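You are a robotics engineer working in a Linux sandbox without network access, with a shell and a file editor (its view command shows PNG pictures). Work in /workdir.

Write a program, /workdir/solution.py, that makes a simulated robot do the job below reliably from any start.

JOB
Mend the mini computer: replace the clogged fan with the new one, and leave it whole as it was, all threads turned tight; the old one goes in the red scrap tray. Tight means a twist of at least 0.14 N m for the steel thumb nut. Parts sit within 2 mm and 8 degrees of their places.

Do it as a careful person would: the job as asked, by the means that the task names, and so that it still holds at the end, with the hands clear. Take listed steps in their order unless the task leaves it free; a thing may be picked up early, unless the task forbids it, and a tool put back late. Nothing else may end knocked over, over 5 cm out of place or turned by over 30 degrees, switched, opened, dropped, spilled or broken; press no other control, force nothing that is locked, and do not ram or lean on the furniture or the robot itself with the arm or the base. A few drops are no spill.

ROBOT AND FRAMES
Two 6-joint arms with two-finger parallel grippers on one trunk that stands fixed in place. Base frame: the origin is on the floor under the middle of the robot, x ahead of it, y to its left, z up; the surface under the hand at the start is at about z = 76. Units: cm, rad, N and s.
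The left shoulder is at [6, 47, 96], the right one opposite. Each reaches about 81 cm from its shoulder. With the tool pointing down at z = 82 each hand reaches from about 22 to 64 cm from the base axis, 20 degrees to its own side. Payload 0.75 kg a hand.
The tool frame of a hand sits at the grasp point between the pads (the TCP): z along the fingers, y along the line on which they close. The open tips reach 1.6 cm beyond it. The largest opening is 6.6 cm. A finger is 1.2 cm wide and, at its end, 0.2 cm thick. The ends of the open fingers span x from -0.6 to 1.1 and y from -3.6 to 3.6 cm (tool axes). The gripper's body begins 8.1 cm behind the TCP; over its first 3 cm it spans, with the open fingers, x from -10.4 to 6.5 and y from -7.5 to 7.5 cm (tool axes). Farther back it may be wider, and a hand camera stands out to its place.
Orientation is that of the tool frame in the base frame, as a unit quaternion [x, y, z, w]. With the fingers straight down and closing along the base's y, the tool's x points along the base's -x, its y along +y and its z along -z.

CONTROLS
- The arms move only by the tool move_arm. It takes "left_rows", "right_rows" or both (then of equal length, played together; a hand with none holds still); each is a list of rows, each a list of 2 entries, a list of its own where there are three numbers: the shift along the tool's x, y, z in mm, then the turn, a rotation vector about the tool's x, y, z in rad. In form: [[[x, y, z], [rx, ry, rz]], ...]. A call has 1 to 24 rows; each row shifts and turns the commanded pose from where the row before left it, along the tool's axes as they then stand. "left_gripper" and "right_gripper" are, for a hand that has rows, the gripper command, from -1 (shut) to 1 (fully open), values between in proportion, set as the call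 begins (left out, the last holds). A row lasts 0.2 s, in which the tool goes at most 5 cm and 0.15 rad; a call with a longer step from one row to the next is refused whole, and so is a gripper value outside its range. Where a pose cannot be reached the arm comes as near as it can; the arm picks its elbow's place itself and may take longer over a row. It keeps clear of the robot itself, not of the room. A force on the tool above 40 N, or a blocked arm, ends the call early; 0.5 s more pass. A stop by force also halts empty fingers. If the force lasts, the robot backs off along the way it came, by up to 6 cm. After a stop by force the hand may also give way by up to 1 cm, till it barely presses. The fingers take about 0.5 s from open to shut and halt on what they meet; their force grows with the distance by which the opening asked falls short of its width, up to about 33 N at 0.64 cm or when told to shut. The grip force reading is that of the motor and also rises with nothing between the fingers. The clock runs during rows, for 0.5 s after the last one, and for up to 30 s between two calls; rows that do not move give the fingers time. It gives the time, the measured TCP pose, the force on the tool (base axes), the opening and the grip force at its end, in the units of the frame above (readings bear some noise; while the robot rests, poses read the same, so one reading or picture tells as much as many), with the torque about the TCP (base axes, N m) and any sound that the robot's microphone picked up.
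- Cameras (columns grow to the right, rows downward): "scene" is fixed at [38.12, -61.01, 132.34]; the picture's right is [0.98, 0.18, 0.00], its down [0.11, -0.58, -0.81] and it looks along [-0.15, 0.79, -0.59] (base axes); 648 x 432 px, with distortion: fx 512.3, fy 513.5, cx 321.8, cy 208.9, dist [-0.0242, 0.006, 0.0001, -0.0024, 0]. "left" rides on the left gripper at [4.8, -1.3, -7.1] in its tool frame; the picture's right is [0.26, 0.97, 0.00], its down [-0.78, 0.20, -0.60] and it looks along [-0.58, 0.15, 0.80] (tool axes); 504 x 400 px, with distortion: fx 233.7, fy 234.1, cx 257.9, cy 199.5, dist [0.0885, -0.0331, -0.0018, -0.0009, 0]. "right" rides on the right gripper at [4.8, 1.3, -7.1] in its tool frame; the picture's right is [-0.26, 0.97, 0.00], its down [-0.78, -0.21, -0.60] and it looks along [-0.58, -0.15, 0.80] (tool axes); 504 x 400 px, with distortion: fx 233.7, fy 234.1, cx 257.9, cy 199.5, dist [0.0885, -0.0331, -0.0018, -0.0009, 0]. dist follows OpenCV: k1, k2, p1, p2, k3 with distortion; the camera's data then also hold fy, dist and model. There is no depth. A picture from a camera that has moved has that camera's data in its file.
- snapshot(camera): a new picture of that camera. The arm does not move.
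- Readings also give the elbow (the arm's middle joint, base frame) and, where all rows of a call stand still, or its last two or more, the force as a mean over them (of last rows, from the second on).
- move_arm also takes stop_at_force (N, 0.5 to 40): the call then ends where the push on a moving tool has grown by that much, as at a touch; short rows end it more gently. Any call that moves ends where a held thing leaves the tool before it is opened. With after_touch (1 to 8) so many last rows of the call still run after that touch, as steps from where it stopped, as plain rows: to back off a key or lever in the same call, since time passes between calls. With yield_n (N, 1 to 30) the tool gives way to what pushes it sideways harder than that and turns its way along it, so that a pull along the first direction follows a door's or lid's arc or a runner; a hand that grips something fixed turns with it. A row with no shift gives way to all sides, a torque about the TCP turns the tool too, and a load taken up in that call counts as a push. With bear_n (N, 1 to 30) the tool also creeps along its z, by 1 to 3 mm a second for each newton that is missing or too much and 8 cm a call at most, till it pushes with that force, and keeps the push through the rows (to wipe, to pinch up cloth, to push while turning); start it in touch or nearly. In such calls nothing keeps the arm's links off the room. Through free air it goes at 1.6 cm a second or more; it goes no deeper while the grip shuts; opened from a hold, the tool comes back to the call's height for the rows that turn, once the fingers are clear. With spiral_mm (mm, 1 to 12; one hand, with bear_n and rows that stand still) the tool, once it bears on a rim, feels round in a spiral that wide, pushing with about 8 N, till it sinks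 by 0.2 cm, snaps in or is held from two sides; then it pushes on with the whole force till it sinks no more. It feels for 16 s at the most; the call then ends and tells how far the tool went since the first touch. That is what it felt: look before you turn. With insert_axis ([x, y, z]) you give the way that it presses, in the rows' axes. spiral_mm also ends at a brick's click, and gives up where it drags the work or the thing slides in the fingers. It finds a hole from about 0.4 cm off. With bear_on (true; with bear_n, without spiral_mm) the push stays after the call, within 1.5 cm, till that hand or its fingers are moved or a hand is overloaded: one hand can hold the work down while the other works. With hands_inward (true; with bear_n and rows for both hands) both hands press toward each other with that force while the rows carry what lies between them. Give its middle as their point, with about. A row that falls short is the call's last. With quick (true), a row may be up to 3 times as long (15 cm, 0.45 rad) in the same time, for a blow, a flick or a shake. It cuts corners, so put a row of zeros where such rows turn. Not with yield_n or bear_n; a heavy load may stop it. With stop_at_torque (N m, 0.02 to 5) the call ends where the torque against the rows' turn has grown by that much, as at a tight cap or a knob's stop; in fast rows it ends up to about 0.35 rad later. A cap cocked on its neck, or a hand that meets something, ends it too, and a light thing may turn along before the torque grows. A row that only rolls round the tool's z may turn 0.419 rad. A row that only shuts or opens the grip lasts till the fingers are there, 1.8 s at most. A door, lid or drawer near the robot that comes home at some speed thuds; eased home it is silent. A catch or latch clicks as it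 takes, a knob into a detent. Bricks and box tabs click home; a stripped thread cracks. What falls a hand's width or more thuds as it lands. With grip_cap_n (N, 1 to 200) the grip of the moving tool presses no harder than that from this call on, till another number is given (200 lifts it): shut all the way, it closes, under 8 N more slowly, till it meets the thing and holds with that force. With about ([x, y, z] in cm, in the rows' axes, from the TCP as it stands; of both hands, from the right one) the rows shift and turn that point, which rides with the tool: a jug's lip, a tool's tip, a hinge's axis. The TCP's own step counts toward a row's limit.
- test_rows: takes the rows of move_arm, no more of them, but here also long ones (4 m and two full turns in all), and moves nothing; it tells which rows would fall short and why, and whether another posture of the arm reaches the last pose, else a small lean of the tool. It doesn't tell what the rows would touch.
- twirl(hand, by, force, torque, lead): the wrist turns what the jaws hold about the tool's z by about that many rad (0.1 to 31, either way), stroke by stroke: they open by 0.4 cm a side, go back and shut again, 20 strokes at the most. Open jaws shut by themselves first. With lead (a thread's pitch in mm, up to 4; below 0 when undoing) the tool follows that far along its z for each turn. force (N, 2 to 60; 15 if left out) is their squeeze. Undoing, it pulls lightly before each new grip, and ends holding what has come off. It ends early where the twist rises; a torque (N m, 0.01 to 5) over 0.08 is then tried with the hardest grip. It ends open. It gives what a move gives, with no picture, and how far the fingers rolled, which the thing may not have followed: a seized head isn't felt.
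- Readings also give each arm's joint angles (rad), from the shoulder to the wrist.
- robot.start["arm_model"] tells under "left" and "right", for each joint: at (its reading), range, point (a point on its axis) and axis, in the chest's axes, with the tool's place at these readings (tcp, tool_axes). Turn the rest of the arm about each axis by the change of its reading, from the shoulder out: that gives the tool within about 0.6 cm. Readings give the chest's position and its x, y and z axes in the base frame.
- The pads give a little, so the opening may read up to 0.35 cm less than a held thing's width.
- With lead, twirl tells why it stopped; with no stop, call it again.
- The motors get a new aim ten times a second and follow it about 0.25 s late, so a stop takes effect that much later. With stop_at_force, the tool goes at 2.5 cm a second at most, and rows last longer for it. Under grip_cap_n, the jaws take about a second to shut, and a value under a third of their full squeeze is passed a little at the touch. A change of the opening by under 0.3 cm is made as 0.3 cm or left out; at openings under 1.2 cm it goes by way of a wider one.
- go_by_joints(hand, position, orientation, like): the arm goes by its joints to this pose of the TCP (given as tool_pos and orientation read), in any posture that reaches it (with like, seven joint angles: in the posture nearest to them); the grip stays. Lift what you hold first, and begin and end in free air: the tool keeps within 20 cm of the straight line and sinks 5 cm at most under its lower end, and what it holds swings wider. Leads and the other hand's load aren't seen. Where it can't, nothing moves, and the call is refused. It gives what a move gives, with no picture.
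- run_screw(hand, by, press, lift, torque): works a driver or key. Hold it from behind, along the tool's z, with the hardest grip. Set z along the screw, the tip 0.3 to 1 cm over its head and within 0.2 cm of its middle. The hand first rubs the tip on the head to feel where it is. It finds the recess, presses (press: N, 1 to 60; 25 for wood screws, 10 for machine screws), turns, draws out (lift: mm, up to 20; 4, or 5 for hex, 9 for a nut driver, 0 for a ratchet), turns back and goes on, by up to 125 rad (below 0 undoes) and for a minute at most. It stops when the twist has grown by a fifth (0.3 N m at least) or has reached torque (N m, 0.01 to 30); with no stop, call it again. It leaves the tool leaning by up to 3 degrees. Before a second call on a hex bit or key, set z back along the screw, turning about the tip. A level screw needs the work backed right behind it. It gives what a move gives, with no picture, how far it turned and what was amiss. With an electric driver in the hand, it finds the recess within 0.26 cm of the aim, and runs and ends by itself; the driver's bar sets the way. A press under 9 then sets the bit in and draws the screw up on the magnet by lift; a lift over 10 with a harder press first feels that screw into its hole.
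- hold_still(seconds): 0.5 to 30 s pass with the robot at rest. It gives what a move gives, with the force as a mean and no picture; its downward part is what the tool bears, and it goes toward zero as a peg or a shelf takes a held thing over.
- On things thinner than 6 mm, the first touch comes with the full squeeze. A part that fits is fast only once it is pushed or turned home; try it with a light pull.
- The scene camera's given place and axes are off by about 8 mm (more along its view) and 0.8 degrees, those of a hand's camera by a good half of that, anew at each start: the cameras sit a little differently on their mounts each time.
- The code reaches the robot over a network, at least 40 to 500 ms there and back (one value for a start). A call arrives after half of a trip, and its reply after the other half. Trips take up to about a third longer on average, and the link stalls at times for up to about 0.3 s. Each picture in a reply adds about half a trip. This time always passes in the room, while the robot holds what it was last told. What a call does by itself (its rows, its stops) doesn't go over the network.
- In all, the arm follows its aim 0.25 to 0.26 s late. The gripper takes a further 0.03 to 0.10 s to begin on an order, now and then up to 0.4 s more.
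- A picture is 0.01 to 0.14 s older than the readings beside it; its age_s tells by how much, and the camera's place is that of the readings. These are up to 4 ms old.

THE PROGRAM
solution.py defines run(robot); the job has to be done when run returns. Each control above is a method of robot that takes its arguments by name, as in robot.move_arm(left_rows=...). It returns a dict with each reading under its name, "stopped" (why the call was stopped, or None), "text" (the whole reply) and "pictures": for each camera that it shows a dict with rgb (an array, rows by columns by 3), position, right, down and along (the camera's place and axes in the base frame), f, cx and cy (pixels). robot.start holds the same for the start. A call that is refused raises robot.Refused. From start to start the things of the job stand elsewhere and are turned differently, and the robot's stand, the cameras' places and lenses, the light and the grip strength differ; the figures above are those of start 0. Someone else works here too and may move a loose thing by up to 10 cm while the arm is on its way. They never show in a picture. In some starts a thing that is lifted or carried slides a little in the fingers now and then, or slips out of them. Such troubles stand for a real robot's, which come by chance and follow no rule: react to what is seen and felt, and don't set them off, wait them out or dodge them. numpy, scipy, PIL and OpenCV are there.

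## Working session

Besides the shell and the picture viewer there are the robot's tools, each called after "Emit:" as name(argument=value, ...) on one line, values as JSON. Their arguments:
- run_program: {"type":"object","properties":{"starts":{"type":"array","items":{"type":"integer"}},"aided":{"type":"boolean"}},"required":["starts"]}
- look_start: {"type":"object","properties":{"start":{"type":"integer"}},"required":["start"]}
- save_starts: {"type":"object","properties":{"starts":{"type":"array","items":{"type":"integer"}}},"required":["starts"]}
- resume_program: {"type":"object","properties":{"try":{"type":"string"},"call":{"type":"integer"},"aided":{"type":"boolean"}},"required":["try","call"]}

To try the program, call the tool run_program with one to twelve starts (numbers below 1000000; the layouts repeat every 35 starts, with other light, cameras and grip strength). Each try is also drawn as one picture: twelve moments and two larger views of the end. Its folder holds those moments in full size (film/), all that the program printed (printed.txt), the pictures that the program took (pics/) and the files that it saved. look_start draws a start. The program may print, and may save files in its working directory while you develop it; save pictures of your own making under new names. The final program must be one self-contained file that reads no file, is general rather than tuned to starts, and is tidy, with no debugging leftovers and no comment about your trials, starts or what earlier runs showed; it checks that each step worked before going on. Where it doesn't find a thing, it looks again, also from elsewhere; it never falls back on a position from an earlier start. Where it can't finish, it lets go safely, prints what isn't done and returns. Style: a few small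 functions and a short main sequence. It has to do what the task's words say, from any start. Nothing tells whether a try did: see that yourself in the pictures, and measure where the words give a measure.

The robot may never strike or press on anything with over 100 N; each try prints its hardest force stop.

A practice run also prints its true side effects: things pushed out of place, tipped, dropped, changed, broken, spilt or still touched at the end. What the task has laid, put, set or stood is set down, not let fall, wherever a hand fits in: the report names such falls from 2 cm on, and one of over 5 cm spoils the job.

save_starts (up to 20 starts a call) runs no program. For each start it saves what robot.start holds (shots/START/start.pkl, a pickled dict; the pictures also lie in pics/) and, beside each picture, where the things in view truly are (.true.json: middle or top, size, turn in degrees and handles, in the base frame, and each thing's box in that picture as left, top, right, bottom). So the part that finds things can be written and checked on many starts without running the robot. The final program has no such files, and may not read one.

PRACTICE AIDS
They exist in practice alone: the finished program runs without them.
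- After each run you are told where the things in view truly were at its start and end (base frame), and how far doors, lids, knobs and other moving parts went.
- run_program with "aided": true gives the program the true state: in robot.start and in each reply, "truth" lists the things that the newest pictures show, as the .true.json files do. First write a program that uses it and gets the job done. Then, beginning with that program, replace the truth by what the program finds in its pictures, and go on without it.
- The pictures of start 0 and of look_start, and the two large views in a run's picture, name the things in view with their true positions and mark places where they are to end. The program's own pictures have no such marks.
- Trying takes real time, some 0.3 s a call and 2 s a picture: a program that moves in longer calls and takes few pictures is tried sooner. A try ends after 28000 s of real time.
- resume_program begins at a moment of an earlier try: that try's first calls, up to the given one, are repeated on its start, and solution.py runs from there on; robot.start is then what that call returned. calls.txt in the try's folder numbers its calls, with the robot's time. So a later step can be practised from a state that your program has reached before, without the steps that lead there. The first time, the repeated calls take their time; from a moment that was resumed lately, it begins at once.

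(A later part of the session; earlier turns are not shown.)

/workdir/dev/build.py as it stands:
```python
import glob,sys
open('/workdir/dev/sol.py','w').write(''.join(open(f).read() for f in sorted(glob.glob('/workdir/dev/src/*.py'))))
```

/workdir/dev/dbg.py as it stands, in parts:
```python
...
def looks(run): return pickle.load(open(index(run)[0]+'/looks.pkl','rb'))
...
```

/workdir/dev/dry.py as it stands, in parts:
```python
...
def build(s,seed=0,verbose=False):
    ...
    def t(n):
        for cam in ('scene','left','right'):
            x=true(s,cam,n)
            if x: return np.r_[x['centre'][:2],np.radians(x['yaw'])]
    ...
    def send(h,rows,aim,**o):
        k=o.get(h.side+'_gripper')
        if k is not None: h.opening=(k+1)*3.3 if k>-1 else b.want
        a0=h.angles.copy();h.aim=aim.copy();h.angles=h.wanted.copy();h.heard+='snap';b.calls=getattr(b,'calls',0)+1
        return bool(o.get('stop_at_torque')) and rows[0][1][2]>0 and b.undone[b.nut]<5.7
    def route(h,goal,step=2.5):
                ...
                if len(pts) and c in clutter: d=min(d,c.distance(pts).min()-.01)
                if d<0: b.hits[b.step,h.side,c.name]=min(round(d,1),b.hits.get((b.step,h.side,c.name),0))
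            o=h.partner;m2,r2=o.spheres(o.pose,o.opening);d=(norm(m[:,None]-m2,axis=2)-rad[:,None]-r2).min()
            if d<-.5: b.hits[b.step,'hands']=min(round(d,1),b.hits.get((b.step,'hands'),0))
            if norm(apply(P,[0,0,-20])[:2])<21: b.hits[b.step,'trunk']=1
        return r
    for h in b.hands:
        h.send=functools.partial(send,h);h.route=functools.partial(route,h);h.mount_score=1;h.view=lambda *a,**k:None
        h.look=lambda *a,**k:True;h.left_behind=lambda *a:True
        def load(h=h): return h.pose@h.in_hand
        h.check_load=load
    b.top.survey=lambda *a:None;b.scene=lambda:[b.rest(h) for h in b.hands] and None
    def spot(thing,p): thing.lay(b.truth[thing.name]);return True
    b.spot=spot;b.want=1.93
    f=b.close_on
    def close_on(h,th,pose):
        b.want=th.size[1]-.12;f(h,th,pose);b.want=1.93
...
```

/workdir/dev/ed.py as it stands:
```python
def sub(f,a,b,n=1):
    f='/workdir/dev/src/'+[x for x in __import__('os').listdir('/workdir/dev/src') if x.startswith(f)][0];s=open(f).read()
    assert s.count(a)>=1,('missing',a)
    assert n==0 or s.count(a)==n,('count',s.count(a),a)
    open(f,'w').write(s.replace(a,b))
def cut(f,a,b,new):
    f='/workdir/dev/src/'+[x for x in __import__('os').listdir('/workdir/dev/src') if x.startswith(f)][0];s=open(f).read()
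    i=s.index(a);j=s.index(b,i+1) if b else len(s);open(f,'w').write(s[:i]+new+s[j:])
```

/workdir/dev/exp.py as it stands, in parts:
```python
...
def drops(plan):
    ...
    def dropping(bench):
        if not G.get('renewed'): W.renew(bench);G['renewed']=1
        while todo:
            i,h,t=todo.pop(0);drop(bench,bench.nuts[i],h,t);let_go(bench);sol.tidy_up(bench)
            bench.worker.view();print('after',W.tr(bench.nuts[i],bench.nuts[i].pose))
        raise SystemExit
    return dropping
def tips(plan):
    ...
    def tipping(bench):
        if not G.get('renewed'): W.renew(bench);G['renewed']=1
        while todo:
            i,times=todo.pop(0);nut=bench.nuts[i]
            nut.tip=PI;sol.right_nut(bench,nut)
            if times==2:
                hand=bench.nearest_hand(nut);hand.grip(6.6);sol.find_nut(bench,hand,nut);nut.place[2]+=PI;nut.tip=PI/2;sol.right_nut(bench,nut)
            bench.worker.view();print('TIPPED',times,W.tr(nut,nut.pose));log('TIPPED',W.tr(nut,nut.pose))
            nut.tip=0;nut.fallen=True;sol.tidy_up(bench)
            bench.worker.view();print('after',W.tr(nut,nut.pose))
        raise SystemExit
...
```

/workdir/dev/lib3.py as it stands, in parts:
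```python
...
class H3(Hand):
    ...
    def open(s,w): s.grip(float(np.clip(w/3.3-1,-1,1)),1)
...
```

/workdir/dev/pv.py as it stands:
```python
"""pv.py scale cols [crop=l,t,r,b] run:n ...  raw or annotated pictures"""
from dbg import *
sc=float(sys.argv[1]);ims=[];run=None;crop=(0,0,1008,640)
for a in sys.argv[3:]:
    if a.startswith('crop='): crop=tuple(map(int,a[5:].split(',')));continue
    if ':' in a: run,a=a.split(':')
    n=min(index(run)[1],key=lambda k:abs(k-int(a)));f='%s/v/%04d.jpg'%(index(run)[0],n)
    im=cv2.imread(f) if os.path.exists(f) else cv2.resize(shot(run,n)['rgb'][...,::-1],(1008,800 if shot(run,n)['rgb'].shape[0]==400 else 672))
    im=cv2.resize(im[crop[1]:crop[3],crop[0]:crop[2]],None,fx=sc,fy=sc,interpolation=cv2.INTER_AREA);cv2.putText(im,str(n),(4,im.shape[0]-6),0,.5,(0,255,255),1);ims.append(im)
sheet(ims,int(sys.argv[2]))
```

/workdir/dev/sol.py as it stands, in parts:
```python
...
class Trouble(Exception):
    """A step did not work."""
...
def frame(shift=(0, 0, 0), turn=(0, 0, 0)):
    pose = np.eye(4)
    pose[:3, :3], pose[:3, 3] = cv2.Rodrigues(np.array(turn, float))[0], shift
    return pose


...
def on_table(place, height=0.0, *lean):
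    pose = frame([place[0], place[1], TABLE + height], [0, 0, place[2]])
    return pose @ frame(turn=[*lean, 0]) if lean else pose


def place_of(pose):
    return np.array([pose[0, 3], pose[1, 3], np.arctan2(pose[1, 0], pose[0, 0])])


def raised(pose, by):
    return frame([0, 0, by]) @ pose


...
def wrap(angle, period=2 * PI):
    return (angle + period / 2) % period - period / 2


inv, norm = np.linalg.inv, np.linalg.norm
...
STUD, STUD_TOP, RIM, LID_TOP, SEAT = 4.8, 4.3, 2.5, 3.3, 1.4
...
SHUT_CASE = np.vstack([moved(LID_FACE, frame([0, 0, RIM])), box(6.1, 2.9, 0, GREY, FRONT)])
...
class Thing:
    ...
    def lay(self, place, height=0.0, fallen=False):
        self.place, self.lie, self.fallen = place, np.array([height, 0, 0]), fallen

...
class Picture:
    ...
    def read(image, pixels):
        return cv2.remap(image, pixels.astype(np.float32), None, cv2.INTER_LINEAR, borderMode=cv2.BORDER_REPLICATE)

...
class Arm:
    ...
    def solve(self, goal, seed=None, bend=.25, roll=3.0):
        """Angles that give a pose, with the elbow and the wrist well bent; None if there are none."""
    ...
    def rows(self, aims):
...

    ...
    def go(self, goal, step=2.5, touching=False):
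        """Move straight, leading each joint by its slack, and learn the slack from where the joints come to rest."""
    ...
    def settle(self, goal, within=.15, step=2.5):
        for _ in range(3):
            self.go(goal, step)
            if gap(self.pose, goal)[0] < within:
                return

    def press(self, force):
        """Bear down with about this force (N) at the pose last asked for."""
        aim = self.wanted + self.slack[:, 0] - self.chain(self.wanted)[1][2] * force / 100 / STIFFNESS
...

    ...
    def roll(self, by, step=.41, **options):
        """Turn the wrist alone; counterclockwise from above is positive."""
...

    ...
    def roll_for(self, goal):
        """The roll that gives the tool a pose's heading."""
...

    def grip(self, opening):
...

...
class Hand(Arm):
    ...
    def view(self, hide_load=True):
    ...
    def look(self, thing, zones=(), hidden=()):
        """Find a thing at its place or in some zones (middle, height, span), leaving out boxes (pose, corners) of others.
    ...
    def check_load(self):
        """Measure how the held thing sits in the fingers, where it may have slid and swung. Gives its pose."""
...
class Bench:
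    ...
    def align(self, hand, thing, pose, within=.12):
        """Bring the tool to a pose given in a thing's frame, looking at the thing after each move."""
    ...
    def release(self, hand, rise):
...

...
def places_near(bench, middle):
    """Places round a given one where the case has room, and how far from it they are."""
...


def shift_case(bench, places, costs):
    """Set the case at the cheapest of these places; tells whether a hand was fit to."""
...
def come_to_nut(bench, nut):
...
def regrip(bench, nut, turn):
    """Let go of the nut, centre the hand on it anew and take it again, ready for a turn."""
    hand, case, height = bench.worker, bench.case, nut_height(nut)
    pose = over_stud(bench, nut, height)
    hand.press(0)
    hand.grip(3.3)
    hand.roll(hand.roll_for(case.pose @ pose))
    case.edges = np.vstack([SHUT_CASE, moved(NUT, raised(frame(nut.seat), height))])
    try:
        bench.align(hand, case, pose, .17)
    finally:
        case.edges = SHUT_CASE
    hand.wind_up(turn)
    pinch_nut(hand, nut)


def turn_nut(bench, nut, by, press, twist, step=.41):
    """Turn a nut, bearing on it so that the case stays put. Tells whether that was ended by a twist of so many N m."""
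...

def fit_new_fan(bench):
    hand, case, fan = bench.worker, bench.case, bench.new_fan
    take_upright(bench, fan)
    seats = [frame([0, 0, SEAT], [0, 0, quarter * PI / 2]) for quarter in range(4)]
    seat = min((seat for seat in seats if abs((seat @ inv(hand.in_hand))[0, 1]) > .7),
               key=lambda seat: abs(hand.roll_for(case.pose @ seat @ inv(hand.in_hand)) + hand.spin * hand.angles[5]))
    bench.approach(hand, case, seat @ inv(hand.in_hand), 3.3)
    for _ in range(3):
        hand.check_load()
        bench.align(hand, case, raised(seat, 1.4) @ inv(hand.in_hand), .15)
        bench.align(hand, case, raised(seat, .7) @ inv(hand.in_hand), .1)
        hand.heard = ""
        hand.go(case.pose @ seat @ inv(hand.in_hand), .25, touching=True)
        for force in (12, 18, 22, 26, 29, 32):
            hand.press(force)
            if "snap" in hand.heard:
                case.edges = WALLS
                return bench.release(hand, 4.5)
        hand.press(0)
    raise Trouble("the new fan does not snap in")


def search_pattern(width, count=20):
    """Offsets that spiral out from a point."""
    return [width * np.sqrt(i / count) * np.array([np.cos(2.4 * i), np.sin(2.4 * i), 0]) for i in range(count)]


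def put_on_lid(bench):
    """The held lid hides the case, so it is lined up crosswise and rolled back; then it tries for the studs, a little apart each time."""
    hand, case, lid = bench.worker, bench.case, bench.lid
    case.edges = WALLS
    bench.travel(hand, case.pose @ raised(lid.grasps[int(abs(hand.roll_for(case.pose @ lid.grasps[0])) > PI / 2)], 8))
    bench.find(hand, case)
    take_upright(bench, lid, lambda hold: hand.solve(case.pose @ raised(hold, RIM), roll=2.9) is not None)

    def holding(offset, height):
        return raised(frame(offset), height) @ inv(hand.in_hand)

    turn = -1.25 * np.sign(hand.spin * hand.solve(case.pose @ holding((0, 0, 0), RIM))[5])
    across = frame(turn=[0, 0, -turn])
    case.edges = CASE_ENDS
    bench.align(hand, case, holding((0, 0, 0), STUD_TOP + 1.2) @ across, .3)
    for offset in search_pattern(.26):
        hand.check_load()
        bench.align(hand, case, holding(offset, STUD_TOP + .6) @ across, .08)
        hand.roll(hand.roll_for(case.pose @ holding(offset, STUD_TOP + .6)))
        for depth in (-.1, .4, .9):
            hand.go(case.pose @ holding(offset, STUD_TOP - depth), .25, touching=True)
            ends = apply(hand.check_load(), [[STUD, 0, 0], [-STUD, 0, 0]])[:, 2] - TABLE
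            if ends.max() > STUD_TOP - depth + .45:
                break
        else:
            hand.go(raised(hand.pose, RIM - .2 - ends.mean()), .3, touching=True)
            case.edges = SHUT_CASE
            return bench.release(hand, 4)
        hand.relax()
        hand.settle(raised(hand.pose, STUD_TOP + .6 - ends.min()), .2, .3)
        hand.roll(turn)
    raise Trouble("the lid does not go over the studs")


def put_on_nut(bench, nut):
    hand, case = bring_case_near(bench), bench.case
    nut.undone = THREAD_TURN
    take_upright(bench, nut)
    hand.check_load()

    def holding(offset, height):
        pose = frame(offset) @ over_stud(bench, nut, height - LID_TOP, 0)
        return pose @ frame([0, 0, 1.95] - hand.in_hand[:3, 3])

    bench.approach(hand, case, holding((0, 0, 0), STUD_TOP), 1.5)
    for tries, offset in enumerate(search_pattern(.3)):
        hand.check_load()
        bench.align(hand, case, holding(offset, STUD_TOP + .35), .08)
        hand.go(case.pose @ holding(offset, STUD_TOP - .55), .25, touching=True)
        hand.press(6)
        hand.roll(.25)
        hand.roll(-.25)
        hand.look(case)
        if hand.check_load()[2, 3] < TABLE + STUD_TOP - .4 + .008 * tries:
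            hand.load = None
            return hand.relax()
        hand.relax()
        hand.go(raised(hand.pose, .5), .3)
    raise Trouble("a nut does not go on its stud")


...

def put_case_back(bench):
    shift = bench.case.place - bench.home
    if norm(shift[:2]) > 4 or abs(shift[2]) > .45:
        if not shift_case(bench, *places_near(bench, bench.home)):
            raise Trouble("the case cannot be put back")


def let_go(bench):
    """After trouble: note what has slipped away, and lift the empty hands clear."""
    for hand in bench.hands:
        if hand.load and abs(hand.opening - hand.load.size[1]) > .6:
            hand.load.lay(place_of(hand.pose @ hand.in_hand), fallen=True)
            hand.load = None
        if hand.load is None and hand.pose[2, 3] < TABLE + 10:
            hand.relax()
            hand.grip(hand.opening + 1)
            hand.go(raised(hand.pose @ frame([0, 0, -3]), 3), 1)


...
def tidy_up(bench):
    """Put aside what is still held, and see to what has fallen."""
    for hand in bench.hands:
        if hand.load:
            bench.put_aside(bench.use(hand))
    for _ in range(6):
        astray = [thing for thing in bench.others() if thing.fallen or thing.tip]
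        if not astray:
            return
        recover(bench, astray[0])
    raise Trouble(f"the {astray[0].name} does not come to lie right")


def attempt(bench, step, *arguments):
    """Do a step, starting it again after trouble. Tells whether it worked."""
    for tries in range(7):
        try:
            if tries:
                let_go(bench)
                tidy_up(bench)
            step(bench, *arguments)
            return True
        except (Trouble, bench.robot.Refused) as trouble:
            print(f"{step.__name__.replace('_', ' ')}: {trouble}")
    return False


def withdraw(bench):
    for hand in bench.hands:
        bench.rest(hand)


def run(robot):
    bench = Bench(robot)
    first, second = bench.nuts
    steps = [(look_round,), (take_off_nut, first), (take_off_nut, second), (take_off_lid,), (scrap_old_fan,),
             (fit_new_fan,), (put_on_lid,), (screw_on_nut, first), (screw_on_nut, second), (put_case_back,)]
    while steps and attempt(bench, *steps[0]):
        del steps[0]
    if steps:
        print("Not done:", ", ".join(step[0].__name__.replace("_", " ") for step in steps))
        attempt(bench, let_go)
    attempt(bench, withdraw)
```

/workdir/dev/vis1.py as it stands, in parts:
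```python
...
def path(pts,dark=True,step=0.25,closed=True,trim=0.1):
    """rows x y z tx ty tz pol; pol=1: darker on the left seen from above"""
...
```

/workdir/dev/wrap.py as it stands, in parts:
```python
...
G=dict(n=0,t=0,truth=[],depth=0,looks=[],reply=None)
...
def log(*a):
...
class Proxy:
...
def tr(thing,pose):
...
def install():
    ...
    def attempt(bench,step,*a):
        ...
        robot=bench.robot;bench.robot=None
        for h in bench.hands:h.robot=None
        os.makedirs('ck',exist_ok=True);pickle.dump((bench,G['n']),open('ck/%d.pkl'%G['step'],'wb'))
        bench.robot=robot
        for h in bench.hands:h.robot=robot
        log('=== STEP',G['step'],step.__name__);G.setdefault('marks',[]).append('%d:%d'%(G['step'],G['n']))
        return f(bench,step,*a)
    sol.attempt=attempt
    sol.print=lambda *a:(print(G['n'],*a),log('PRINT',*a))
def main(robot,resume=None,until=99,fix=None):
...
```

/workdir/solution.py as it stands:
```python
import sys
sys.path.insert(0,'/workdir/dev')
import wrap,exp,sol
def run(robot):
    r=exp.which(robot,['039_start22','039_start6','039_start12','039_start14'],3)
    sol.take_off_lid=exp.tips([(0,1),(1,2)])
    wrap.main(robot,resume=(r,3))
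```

```bash
cd /workdir; cut -c1-170 runs/046_start6/log.txt | grep -v "grip \|press " 
```

```text
 296    0.0 === STEP 3 tipping
 296    0.0 right_nut  nut
 297    0.0 TIPPED {'name': 'steel thumb nut', 'centre': [39.3, 14.5, 76.6], 'size': [2.1, 2.1, 1.3], 'yaw': 12.0, 'tilt': 0, 'foot_top_z': [76.0, 77.3]}
 297    0.0 tidy_up 
 297    0.0   recover  nut
 297    0.0     rest  right
 298  519.7     find_nut  left nut
 313  558.7       examine True tip 0.00 [39.81 15.04  0.  ] [0. 0. 0.] err [0.51 0.54 0.  ] -0.0 tilt 0 [0.77 0.42 0.41 0.49]
 314  558.7 right_nut  nut
 315  561.4 find_nut  left nut
 329  599.8   examine True tip 0.00 [34.94 10.83  0.  ] [0. 0. 0.] err [0.64 0.53 0.  ] 0.0 tilt 0 [0.78 0.42 0.43 0.5 ]
 329  599.8 right_nut  nut
 329  599.8   rest  right
 334  612.6   look left nut False s 0.21 n 84 [34.94 10.83  3.14] [0. 0. 0.] err [0.64 0.53 0.  ] -0.0 tilt 0 tool [0.9  0.04 6.17]
 336  615.2   look left nut False s 0.23 n 86 [34.94 10.83  3.14] [0. 0. 0.] err [0.64 0.53 0.  ] -0.0 tilt 0 tool [0.78 0.09 4.08]
 339  620.5   park  left 
 344  634.4     set_down  left [36. 10.  0.]
 346  639.4       release  left 3.8
 350  643.7 TIPPED {'name': 'steel thumb nut', 'centre': [35.2, 8.9, 77.0], 'size': [2.1, 2.1, 1.3], 'yaw': 88.0, 'tilt': 90, 'foot_top_z': [75.6, 78.5]}
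 350  643.7 tidy_up 
 350  643.7   recover  nut
 350  643.7     rest  right
 351  645.1     find_nut  left nut
 367  686.9       examine True tip 1.57 [35.6   9.54  3.14] [0. 0. 0.] err [0.4  0.64 0.4 ] -0.0 tilt 90 [0.31 0.37 0.63 0.37]
 367  686.9     right_nut  nut
 367  686.9       rest  right
 372  699.8       look left nut True s 0.64 n 84 [35.98  9.53  3.14] [ 0.   -0.    0.01] err [0.78 0.63 0.4 ] -0.0 tilt 90 tool [ 1.   -0.06  6.02]
 374  702.2       look left nut True s 0.68 n 86 [35.99  9.59  3.14] [-0.   -0.    0.02] err [0.79 0.69 0.4 ] 0.0 tilt 90 tool [0.88 0.06 4.03]
 378  709.6       park  left 
 384  725.4         set_down  left [36. 10.  0.]
 386  729.9           release  left 3.8
 389  734.2   recover  nut
 389  734.2     rest  right
 390  735.3     find_nut  left nut
 406  776.9       examine True tip 0.00 [35.51  9.94  0.  ] [0. 0. 0.] err [0.71 0.64 0.  ] 0.0 tilt 0 [0.79 0.43 0.43 0.52]
```

```bash
cd /workdir/dev; sed -i 's/nut.tip=PI;sol.right_nut(bench,nut)/nut.tip=PI;nut.fallen=True;print(sol.right_nut(bench,nut))/' exp.py; sed -i 's/exp.tips(\[(0,1),(1,2)\])/exp.tips([(0,2),(1,2)])/' ../solution.py
```

```text
(no output)
```

Emit:
resume_program(try="039_start6", call=296, aided=true)

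```text
start 6: the program ran to its end; ended at 1145 s after 283 calls; force stops 0; side effects: none; picture: runs/047_start6/film.png
truly, at the start (base frame, cm): mini computer case middle [46.0, 2.4, 78.1], turned -107.0 degrees; vented lid middle [46.0, 2.4, 78.9], turned -107.0 degrees; new fan middle [37.5, -8.3, 76.5], turned 103.0 degrees; steel thumb nut middle [47.4, 7.0, 80.0], turned -107.0 degrees; steel thumb nut middle [44.6, -2.2, 80.0], turned -107.0 degrees; clogged fan middle [46.0, 2.4, 77.9], turned -107.0 degrees; red scrap tray top [36.1, -20.5, 76.4], turned 12.0 degrees; red scrap tray middle [36.1, -20.5, 77.1], turned 12.0 degrees; empty white reel middle [48.5, -24.5, 77.2], turned -70.0 degrees; soldering iron middle [61.1, 19.4, 79.9], turned -90.0 degrees; soldering iron rest middle [61.0, 21.0, 78.3], turned -90.0 degrees; green practice board middle [54.5, 31.5, 77.4], turned -90.0 degrees; kitchen scale tare button middle [57.4, -17.5, 77.9], slid to -0.0 (shut 0.0, open 0.2); steel board holder middle [54.5, 31.5, 76.7], turned -90.0 degrees; mug middle [58.0, -32.0, 80.7], turned -120.0 degrees
truly, at the end (base frame, cm): mini computer case middle [44.8, 8.6, 78.1], turned -132.0 degrees; vented lid middle [44.8, 8.6, 79.0], turned -131.0 degrees; new fan middle [37.5, -8.3, 76.5], turned 103.0 degrees; steel thumb nut middle [40.0, 15.8, 76.6], turned 41.0 degrees; steel thumb nut middle [46.0, 20.8, 76.6], turned 163.0 degrees; clogged fan middle [44.8, 8.6, 77.9], turned -132.0 degrees; red scrap tray top [36.1, -20.5, 76.4], turned 12.0 degrees; steel board holder middle [54.5, 31.5, 76.7], turned -90.0 degrees; soldering iron rest middle [61.0, 21.0, 78.3], turned -90.0 degrees; red scrap tray middle [36.1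, -20.5, 77.1], turned 12.0 degrees; soldering iron lead middle [72.3, 6.6, 76.6]; empty white reel middle [48.5, -24.5, 77.2], turned -70.0 degrees; mug middle [58.0, -32.0, 80.7], turned -120.0 degrees; kitchen scale middle [66.0, -12.0, 76.9], turned -90.0 degrees; top desk drawer middle [43.5, -16.9, 61.8], slid to 0.0 (shut 0.0, open 36.0)
truly, parts that move: kitchen scale tare button slides from 0 (shut) to 2 (open) mm: -0 at the start, -0 to -0 on the way, -0 at the end; top desk drawer slides from 0 (shut) to 360 (open) mm: 0 at the start, 0 to 0 on the way, 0 at the end; second bay contact spring slides from 0 (shut) to 2 (open) mm: -0 at the start, -0 to -0 on the way, -0 at the end; first bay contact spring slides from 0 (shut) to 2 (open) mm: -0 at the start, -0 to -0 on the way, -0 at the end; spray head slides from 0 (shut) to 5 (open) mm: -0 at the start, -0 to -0 on the way, -0 at the end
True
TIPPED 2 None
after {'name': 'steel thumb nut', 'centre': [40.0, 15.8, 76.6], 'size': [2.1, 2.1, 1.3], 'yaw': 41.0, 'tilt': 0, 'foot_top_z': [76.0, 77.3]}
True
TIPPED 2 {'name': 'steel thumb nut', 'centre': [34.7, 7.9, 76.6], 'size': [2.1, 2.1, 1.3], 'yaw': 105.0, 'tilt': 180, 'foot_top_z': [76.0, 77.3]}
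after {'name': 'steel thumb nut', 'centre': [46.0, 20.8, 76.6], 'size': [2.1, 2.1, 1.3], 'yaw': 163.0, 'tilt': 0, 'foot_top_z': [76.0, 77.3]}
calls 579 t 1142.8 cpu 40 3:296
```

```bash
cd /workdir; cut -c1-170 runs/047_start6/log.txt | grep -v "grip \|press \|rest \|release\|park" 
```

```text
 296    0.0 === STEP 3 tipping
 296    0.0 right_nut  nut
 301  526.0   look left nut True s 0.56 n 118 [39.86 15.33  2.62] [ 0.01 -0.    0.01] err [0.56 0.83 0.01] -0.0 tilt 0 tool [0.96 1.   4.92]
 303  528.4   look left nut False s 0.38 n 118 [39.86 15.33  2.62] [ 0.01 -0.    0.01] err [0.56 0.83 0.01] -0.0 tilt 0 tool [0.96 0.92 3.24]
 309  544.4     set_down  left [40.   16.    3.67]
 315  554.2 find_nut  left nut
 330  593.6   examine True tip 1.57 [40.23 16.8   1.4 ] [0. 0. 0.] err [0.13 1.   0.3 ] -0.0 tilt 90 [0.33 0.4  0.58 0.38]
 330  593.6 right_nut  nut
 334  601.7   look left nut False s 0.30 n 78 [40.23 16.8   4.54] [0. 0. 0.] err [0.13 1.   0.3 ] 0.0 tilt 90 tool [1.26 0.03 5.79]
 336  604.5   look left nut False s 0.31 n 78 [40.23 16.8   4.54] [0. 0. 0.] err [0.13 1.   0.3 ] 0.0 tilt 90 tool [ 1.18 -0.02  3.55]
 343  620.7     set_down  left [39.   16.    3.67]
 349  629.6 TIPPED None
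 349  629.6 tidy_up 
 349  629.6   recover  nut
 350  631.0     find_nut  left nut
 365  670.9       examine True tip 3.14 [38.76 16.24  0.  ] [0. 0. 0.]  [0.59 0.42 0.53 0.78]
 365  670.9     right_nut  nut
 369  679.1       look left nut True s 0.79 n 118 [39.39 16.4   0.  ] [-0.06 -0.01 -0.02]  tool [-1.44 -0.2   5.88]
 371  681.7       look left nut True s 0.68 n 118 [39.38 16.35 -0.  ] [-0.07 -0.02 -0.02]  tool [-1.15 -0.    3.36]
 377  697.2         set_down  left [39.   16.    0.52]
 383  707.8   recover  nut
 384  708.9     find_nut  left nut
 399  749.0       examine True tip 1.57 [39.12 16.26  3.49] [0. 0. 0.] err [0.02 0.66 0.3 ] 0.0 tilt 90 [0.36 0.36 0.53 0.45]
 399  749.0     right_nut  nut
 403  756.8       look left nut False s 0.16 n 78 [39.12 16.26  3.49] [0. 0. 0.] err [0.02 0.66 0.3 ] 0.0 tilt 90 tool [ 1.22 -0.15  5.66]
 405  759.2       look left nut False s 0.16 n 79 [39.12 16.26  3.49] [0. 0. 0.] err [0.02 0.66 0.3 ] 0.0 tilt 90 tool [ 1.18 -0.    3.76]
 411  774.8         set_down  left [40.   16.    4.19]
 416  783.7   recover  nut
 417  784.8     find_nut  left nut
 432  824.6       examine True tip 0.00 [40.26 16.6   0.  ] [0. 0. 0.] err [0.26 0.8  0.  ] -0.0 tilt 0 [0.75 0.43 0.41 0.52]
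 433  824.6 right_nut  nut
 437  832.9   look left nut True s 0.57 n 118 [34.97 11.31  0.  ] [ 0.01  0.   -0.  ] err [0.67 1.01 0.01] 0.0 tilt 0 tool [-0.87 -1.47  5.2 ]
 439  835.3   look left nut True s 0.55 n 118 [34.94 11.23  0.  ] [ 0.   -0.   -0.01] err [0.64 0.93 0.  ] -0.0 tilt 0 tool [-0.86 -0.83  3.33]
 446  852.0     set_down  left [50. 20.  0.]
 452  861.9 find_nut  left nut
 467  901.5   examine True tip 1.57 [50.17 20.62  0.7 ] [0. 0. 0.] err [0.27 0.92 0.1 ] 0.0 tilt 90 [0.34 0.39 0.6  0.42]
 467  901.5 right_nut  nut
 471  909.0   look left nut False s 0.19 n 79 [50.17 20.62  3.84] [0. 0. 0.] err [0.27 0.92 0.1 ] 0.0 tilt 90 tool [ 1.35 -0.01  5.92]
 473  911.7   look left nut False s 0.22 n 77 [50.17 20.62  3.84] [0. 0. 0.] err [0.27 0.92 0.1 ] 0.0 tilt 90 tool [1.22 0.05 3.46]
 484  936.5     set_down  left [35.    9.    4.71]
 490  945.5 TIPPED {'name': 'steel thumb nut', 'centre': [34.7, 7.9, 76.6], 'size': [2.1, 2.1, 1.3], 'yaw': 105.0, 'tilt': 180, 'foot_top_z': [76.0, 77.3]}
 490  945.5 tidy_up 
 490  945.5   recover  nut
 491  946.9     find_nut  left nut
 506  986.3       examine True tip 3.14 [34.91  8.82  0.  ] [0. 0. 0.] err [0.21 0.92 0.  ] 0.0 tilt 180 [0.57 0.45 0.54 0.78]
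 506  986.3     right_nut  nut
 510  993.9       look left nut True s 0.69 n 118 [35.1   8.75 -0.  ] [-0.08  0.01 -0.01] err [ 0.4   0.85 -0.08] -0.0 tilt 180 tool [-1.08 -0.98  6.16]
 512  996.7       look left nut True s 0.59 n 118 [35.14  8.75  0.  ] [-0.09  0.01 -0.02] err [ 0.44  0.85 -0.09] -0.0 tilt 180 tool [-0.89 -1.01  3.45]
 522 1017.4         set_down  left [51. 21.  0.]
 527 1026.4   recover  nut
 528 1027.5     find_nut  left nut
 544 1068.3       examine True tip 1.57 [51.45 21.12  3.84] [0. 0. 0.] err [-0.05  0.42  0.2 ] 0.0 tilt 90 [0.35 0.43 0.57 0.47]
 544 1068.3     right_nut  nut
 549 1077.1       look left nut False s 0.12 n 78 [51.45 21.12  3.84] [0. 0. 0.] err [-0.05  0.42  0.2 ] 0.0 tilt 90 tool [1.24 0.06 5.8 ]
 551 1079.7       look left nut False s 0.12 n 77 [51.45 21.12  3.84] [0. 0. 0.] err [-0.05  0.42  0.2 ] 0.0 tilt 90 tool [ 1.23 -0.01  3.76]
 557 1093.2         set_down  left [46.   21.    4.19]
 562 1102.0   recover  nut
 563 1103.2     find_nut  left nut
 578 1142.8       examine True tip 0.00 [46.09 21.28  0.  ] [0. 0. 0.] err [0.09 0.48 0.  ] 0.0 tilt 0 [0.78 0.44 0.43 0.54]
```

```bash
cd /workdir/dev; python pv.py 0.5 2 047_start6:551 046_start6:374
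```

```text
(no output)
```

View /workdir/dev/o.png

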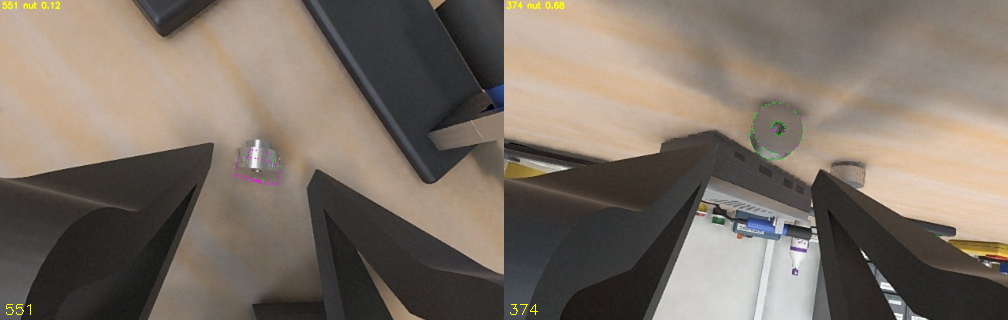

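```bash
cd /workdir; for r in runs/039_start{1,6,7,8,12,14,21,22,23}; do echo $r; awk '/=== STEP 7/{f=1} f' $r/log.txt | grep "roll \|STEP\|PRINT" | awk '/STEP/{print prev2; print prev; prev="";prev2=""} /True/{prev2=prev; prev=$0} END{print prev2; print prev}' | grep . | cut -c1-90 | awk '{printf "%s:%s tw%s q%s | ",$1,$5,$8,$12} END{print ""}'; done
```

```text
runs/039_start1
834:-5.6 tw-0.150 q2.74 | 844:-0.5 tw-0.140 q1.03 | 959:-5.6 tw-0.120 q2.76 | 969:-0.5 tw-0.220 q-2.02 | 
runs/039_start6
628:-5.6 tw-0.040 q2.77 | 638:-0.5 tw-0.200 q1.75 | 745:-5.6 tw-0.110 q-1.27 | 755:-0.5 tw-0.160 q-1.35 | 
runs/039_start7
811:-5.6 tw-0.080 q2.77 | 821:-0.5 tw-0.150 q0.30 | 981:-5.6 tw-0.030 q2.76 | 992:-0.5 tw-0.120 q-2.53 | 
runs/039_start8
594:-5.6 tw-0.120 q-1.13 | 604:-0.5 tw-0.050 q2.02 | 767:-5.6 tw-0.120 q2.76 | 775:-0.5 tw-0.130 q-0.46 | 
runs/039_start12
607:-5.6 tw-0.040 q2.77 | 615:-0.5 tw-0.190 q1.67 | 722:-5.6 tw-0.140 q-1.51 | 730:-0.5 tw-0.130 q-1.65 | 
runs/039_start14
652:-5.6 tw-0.030 q2.77 | 660:-0.5 tw-0.130 q-1.04 | 766:-5.6 tw-0.100 q-1.46 | 774:-0.5 tw-0.120 q1.54 | 
runs/039_start21
566:-5.6 tw-0.070 q-1.45 | 578:-0.5 tw-0.150 q0.08 | 733:-5.6 tw-0.130 q2.76 | 746:-0.5 tw-0.110 q-2.46 | 
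runs/039_start22
516:-5.6 tw-0.070 q-1.33 | 529:-0.5 tw-0.080 q-2.41 | 632:-5.6 tw-0.080 q-1.39 | 642:-0.5 tw-0.130 q0.31 | 
runs/039_start23
620:-5.6 tw-0.140 q2.75 | 631:-0.5 tw-0.110 q-2.53 | 765:-5.6 tw-0.140 q-1.63 | 777:-0.5 tw-0.140 q-0.31 | 
```

```bash
cd /workdir; awk '/=== STEP 8/{f=1} f' runs/039_start6/log.txt | tail -42 | cut -c1-150
```

```text
 736 1239.1 turn_nut  nut -5.6 13 0.05 0.2
 737 1240.2   press left 0 F 0.9 z 81.43
 738 1241.3   grip left 3.3 3.3
 739 1243.2   roll left 1.91 False tw 0.010 F 0.8 q6 -0.89 z 81.68
 741 1244.7   look left case True s 0.64 n 252 [42.62 10.45  0.95]  err [ 0.62  0.65 -0.  ] 2.2 tilt 0 tool [-4.84 -0.19  5.24]
 742 1248.0   roll left 3.69 False tw -0.010 F -3.5 q6 2.80 z 81.33
 743 1249.1   grip left 0 1.95
 744 1250.2   press left 13 F 5.9 z 81.37
 745 1257.8     !! move_arm [] stopped in row 21 (left hand): the torque grew by the amount asked; the commanded pose is now the measured one []
 745 1257.8   roll left -5.6 True tw -0.110 F 0.4 q6 -1.27 z 81.24
 745 1257.8 turn_nut  nut -0.5 15 0.2 0.05
 746 1258.9   press left 0 F -0.6 z 81.24
 747 1259.8   grip left 3.3 3.33
 748 1260.9   roll left 0.36 False tw -0.030 F -0.7 q6 -0.91 z 81.24
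 750 1262.4   look left case True s 0.59 n 243 [42.68 10.41  0.95]  err [ 0.58  0.61 -0.  ] 1.5 tilt 0 tool [-5.11  0.12  5.31]
 752 1264.6   look left case True s 0.61 n 252 [42.72 10.46  0.95]  err [ 0.62  0.66 -0.  ] 1.5 tilt 0 tool [-4.95  0.07  5.33]
 753 1266.3   grip left 0 1.92
 754 1267.5   press left 15 F 13.8 z 81.25
 755 1272.6     !! move_arm [] stopped in row 11 (left hand): the torque grew by the amount asked; the commanded pose is now the measured one []
 755 1272.6   roll left -0.5 True tw -0.160 F -0.4 q6 -1.35 z 81.17
 756 1273.5 grip left 3.6 3.6
 757 1275.6 === STEP 9 put_case_back
 757 1275.6 shift_case   
 757 1275.6   take  left case [ 0.03 -0.    2.97]
 757 1275.6     rest  right
 758 1278.1     grip left 7.3 6.6
 758 1278.1     approach  left case [ 0.03 -0.    2.97] 3.78
 759 1280.2       find  left case
 760 1280.2         look left case True s 0.86 n 231 [42.7  10.44  0.93]  err [ 0.7   0.64 -0.  ] 1.5 tilt 0 tool [ 0.04 -0.03 10.92]
 762 1284.2       look left case True s 0.86 n 239 [42.76 10.27  0.93]  err [ 0.76  0.47 -0.  ] 1.2 tilt 0 tool [0.22 0.05 6.6 ]
 764 1286.3       look left case True s 0.85 n 238 [42.83 10.26  0.93]  err [ 0.83  0.46 -0.  ] 1.1 tilt 0 tool [ 0.11 -0.05  6.63]
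 766 1289.5     look left case True s 0.82 n 227 [42.81 10.06  0.93]  err [ 0.81  0.26 -0.  ] 1.1 tilt 0 tool [ 0.03 -0.04  3.16]
 767 1291.6     grip left 0 5.79
 767 1291.6   set_down  left [47.04  3.86  1.3 ]
 768 1291.6     load left case s 0.82 n 205 [ 0.77 -0.02  3.07] at [42.92 10.16 75.99] tilt 0.1 err [ 0.82  0.36 -0.01] 1.3 tilt 0
 774 1301.8     release  left 7.1
 775 1303.0       press left 0 F -3.8 z 79.33
 776 1303.9       grip left 6.6 6.6
 779 1308.3     look left case True s 0.86 n 230 [47.19  3.92  1.3 ]  err [ 0.89  0.52 -0.  ] 0.4 tilt 0 tool [-0.05 -0.2  10.83]
 779 1308.3 === STEP 10 withdraw
 779 1308.3 rest  left
 780 1313.5 rest  right
```

```bash
cd /workdir/dev; cat > t17.py <<'EOF'
import pickle,sys,glob,numpy as np
for r in sorted(glob.glob('/workdir/runs/%s_start*'%sys.argv[1])):
    L=pickle.load(open(r+'/looks.pkl','rb'))
    for n,text,shot,cam,T,truth in L[::-1]:
        c=[x for x in truth if x['name']=='mini computer case'];nu=[x for x in truth if x['name']=='steel thumb nut']
        if c and len(nu)==2:
            print(r.split('/')[-1],n,[((x['yaw']-c[0]['yaw']+180)%360-180,x['centre'][2]) for x in nu]);break
EOF
python t17.py 039; python t17.py 038
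```

```text
039_start1 966 [(-4.0, 80.0), (10.0, 80.0)]
039_start12 752 [(33.0, 80.0), (-45.0, 80.0)]
039_start14 804 [(-15.0, 80.0), (5.0, 80.0)]
039_start21 776 [(19.0, 80.0), (-34.0, 80.0)]
039_start22 668 [(53.0, 80.0), (-10.0, 80.0)]
039_start23 800 [(11.0, 80.0), (-33.0, 80.0)]
039_start25 1565 [(28.0, 80.0), (-17.0, 80.0)]
039_start28 844 [(107.0, 76.6), (-167.0, 76.6)]
039_start29 305 [(21.0, 76.6), (-35.0, 76.8)]
039_start6 779 [(-166.0, 80.0), (-60.0, 80.0)]
039_start7 1019 [(-63.0, 80.0), (-22.0, 80.0)]
039_start8 798 [(20.0, 80.0), (-21.0, 80.0)]
038_start1 468 [(-82.0, 76.6), (67.0, 76.6)]
038_start11 685 [(-116.0, 80.0), (-35.0, 80.0)]
038_start13 833 [(71.0, 80.0), (14.0, 80.0)]
038_start14 683 [(142.0, 76.6), (39.0, 77.0)]
038_start17 672 [(-22.0, 80.0), (-32.0, 80.0)]
038_start3 649 [(-31.0, 80.0), (-159.0, 80.0)]
038_start7 865 [(-6.0, 80.0), (79.0, 80.0)]
```

```bash
cd /workdir/dev; cp -r src src_047; cat > e2.py <<'EOF'
from ed import *
cut('h','def put_case_back','def let_go','''def put_case_back(bench):
    def astray():
        shift = bench.case.place - bench.home
        return norm(shift[:2]) > 4 or abs(wrap(shift[2])) > .43

    if astray() and not shift_case(bench, *places_near(bench, bench.home)) or astray():
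        raise Trouble("the case is not back in its place")


''')
sub('h','''    for _ in range(3):
        hand.check_load()
        bench.align(hand, case, raised(seat, 1.4) @ inv(hand.in_hand), .15)
        bench.align(hand, case, raised(seat, .7) @ inv(hand.in_hand), .1)
        hand.heard = ""
        hand.go(case.pose @ seat @ inv(hand.in_hand), .25, touching=True)
''','''    for offset in search_pattern(.15, 5):
        hand.check_load()
        pose = frame(offset) @ seat @ inv(hand.in_hand)
        bench.align(hand, case, raised(pose, 1.4), .15)
        bench.align(hand, case, raised(pose, .7), .1)
        hand.heard = ""
        hand.go(case.pose @ pose, .25, touching=True)
''')
cut('h','def search_pattern','def put_on_lid','')
sub('h','def fit_new_fan','''def search_pattern(width, count=20):
    """Offsets that spiral out from a point."""
    return [width * np.sqrt(i / count) * np.array([np.cos(2.4 * i), np.sin(2.4 * i), 0]) for i in range(count)]


def fit_new_fan''')
sub('h','''    turn = -1.25 * np.sign(hand.spin * hand.solve(case.pose @ holding((0, 0, 0), RIM))[5])
''','''    turn = -1.25 * np.sign(hand.spin * hand.wanted[5] + hand.roll_for(case.pose @ holding((0, 0, 0), RIM)))
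''')
sub('h','''            case.edges = SHUT_CASE
            return bench.release(hand, 4)
''','''            bench.release(hand, 4)
            return check_lid(bench)
''')
sub('h','def put_on_nut','''def check_lid(bench):
    case, lid = bench.case, bench.lid
    lid.lay(case.place, RIM, fallen=True)
    if not bench.worker.look(lid) or np.any(np.abs(lid.lie - [RIM, 0, 0]) > [.6, .1, .1]):
        raise Trouble("the lid does not lie flat on the case")
    lid.lay(None)
    case.edges = SHUT_CASE


def put_on_nut''')
sub('h','''    """Put aside what is still held, and see to what has fallen."""
''','''    """Put aside what is still held, and see to what has fallen."""
    let_go(bench)
''')
sub('h','''                let_go(bench)
                tidy_up(bench)
''','''                tidy_up(bench)
''')
sub('h','''        except (Trouble, bench.robot.Refused) as trouble:
''','''        except Exception as trouble:
''')
sub('h','def withdraw','''def put_down(bench):
    """Lower what is held till it rests on something, and open."""
    let_go(bench)
    for hand in bench.hands:
        if hand.load:
            hand.go(on_table(place_of(hand.pose @ hand.in_hand)) @ inv(hand.in_hand), .3, touching=True)
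            bench.release(hand, 6)


def withdraw''')
sub('h','''        attempt(bench, let_go)
''','''        if not attempt(bench, tidy_up):
            attempt(bench, put_down)
''')
EOF
python e2.py; python build.py
python - <<'EOF'
import re
s=open('/workdir/dev/wrap.py').read()
s=s.replace("    sol.print=lambda *a:(print(G['n'],*a),log('PRINT',*a))","""    def pr(*a):
        print(G['n'],*a);log('PRINT',*a);e=sys.exc_info()[1]
        if e is not None and not isinstance(e,Trouble): print('CRASH',traceback.format_exc(limit=-3));log(traceback.format_exc())
    sol.print=pr""")
open('/workdir/dev/wrap.py','w').write(s)
EOF
cat >> exp.py <<'EOF'
def rel(bench,nut):
    c=W.tr(bench.case,bench.case.pose);n=W.tr(nut,bench.case.pose@frame(nut.seat))
    return np.nan if not(c and n) else (n['yaw']-c['yaw']+180)%360-180
def probe(bench):
    """Loosen each nut and tighten it slowly: the twist against the true angle."""
    hand=bench.worker;out=[]
    for nut in bench.nuts:
        come_to_nut(bench,nut);hand.view();y0=rel(bench,nut)
        turn_nut(bench,nut,.9,15,.5,.1);regrip(bench,nut,-1.4);hand.press(16);rows=[]
        for i in range(14):
            hand.roll(-.09,.1);tw=G['reply'][hand.side+'_wrist_torque'][2];hand.view();rows.append(((rel(bench,nut)-y0+180)%360-180,tw))
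            if i>3 and tw-np.median([r[1] for r in rows[:3]])<-.22: break
        log('PROBE',' '.join('%.0f:%.2f'%r for r in rows));hand.grip(3.6);hand.settle(raised(hand.pose,4),.5,1)
EOF
cat > sol_probe.py <<'EOF'
import sys
sys.path.insert(0,'/workdir/dev')
import wrap,exp,sol
def run(robot):
    f=sol.withdraw
    def withdraw(bench):
        if not wrap.G.get('probed') and all(t.place is None for t in (*bench.nuts,bench.lid)):
            wrap.G['probed']=1;exp.probe(bench)
        f(bench)
    sol.withdraw=withdraw
    wrap.main(robot)
EOF
cp sol_probe.py ../solution.py
sed -i 's/b.undone\[b.nut\]<5.7/b.nut.undone<5.7/' dry.py; sed -i 's/h.look=lambda \*a,\*\*k:True/h.look=lambda *a,**k:True/' dry.py; time python dry.py 0 bad
```

```text
12 l l:case(48,13) l:nut(41,18) l:nut(38,12) l:lid(45,27) l:case(48,13) !scrap old fan: the hands could not both get at the case where it stood pull-0.2/0.6 l:old fan(47,4) r:old fan(42,-5) l:case(51,16) {('scrap_old_fan', 'right', 'reel'): (-0.1)}
22 l l:nut(42,15) l:nut(37,19) l:lid(36,27) pull0.5/0.6 l:old fan(37,-7) {('scrap_old_fan', 'trunk'): 1}
26 l l:nut(33,21) l:nut(48,20) l:lid(41,28) pull0.5/0.6 l:old fan(34,-1) r:old fan(35,-19) l:new fan(33,1) {('scrap_old_fan', 'trunk'): 1}
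real	4m40.580s
user	8m14.722s
sys	0m10.978s
```

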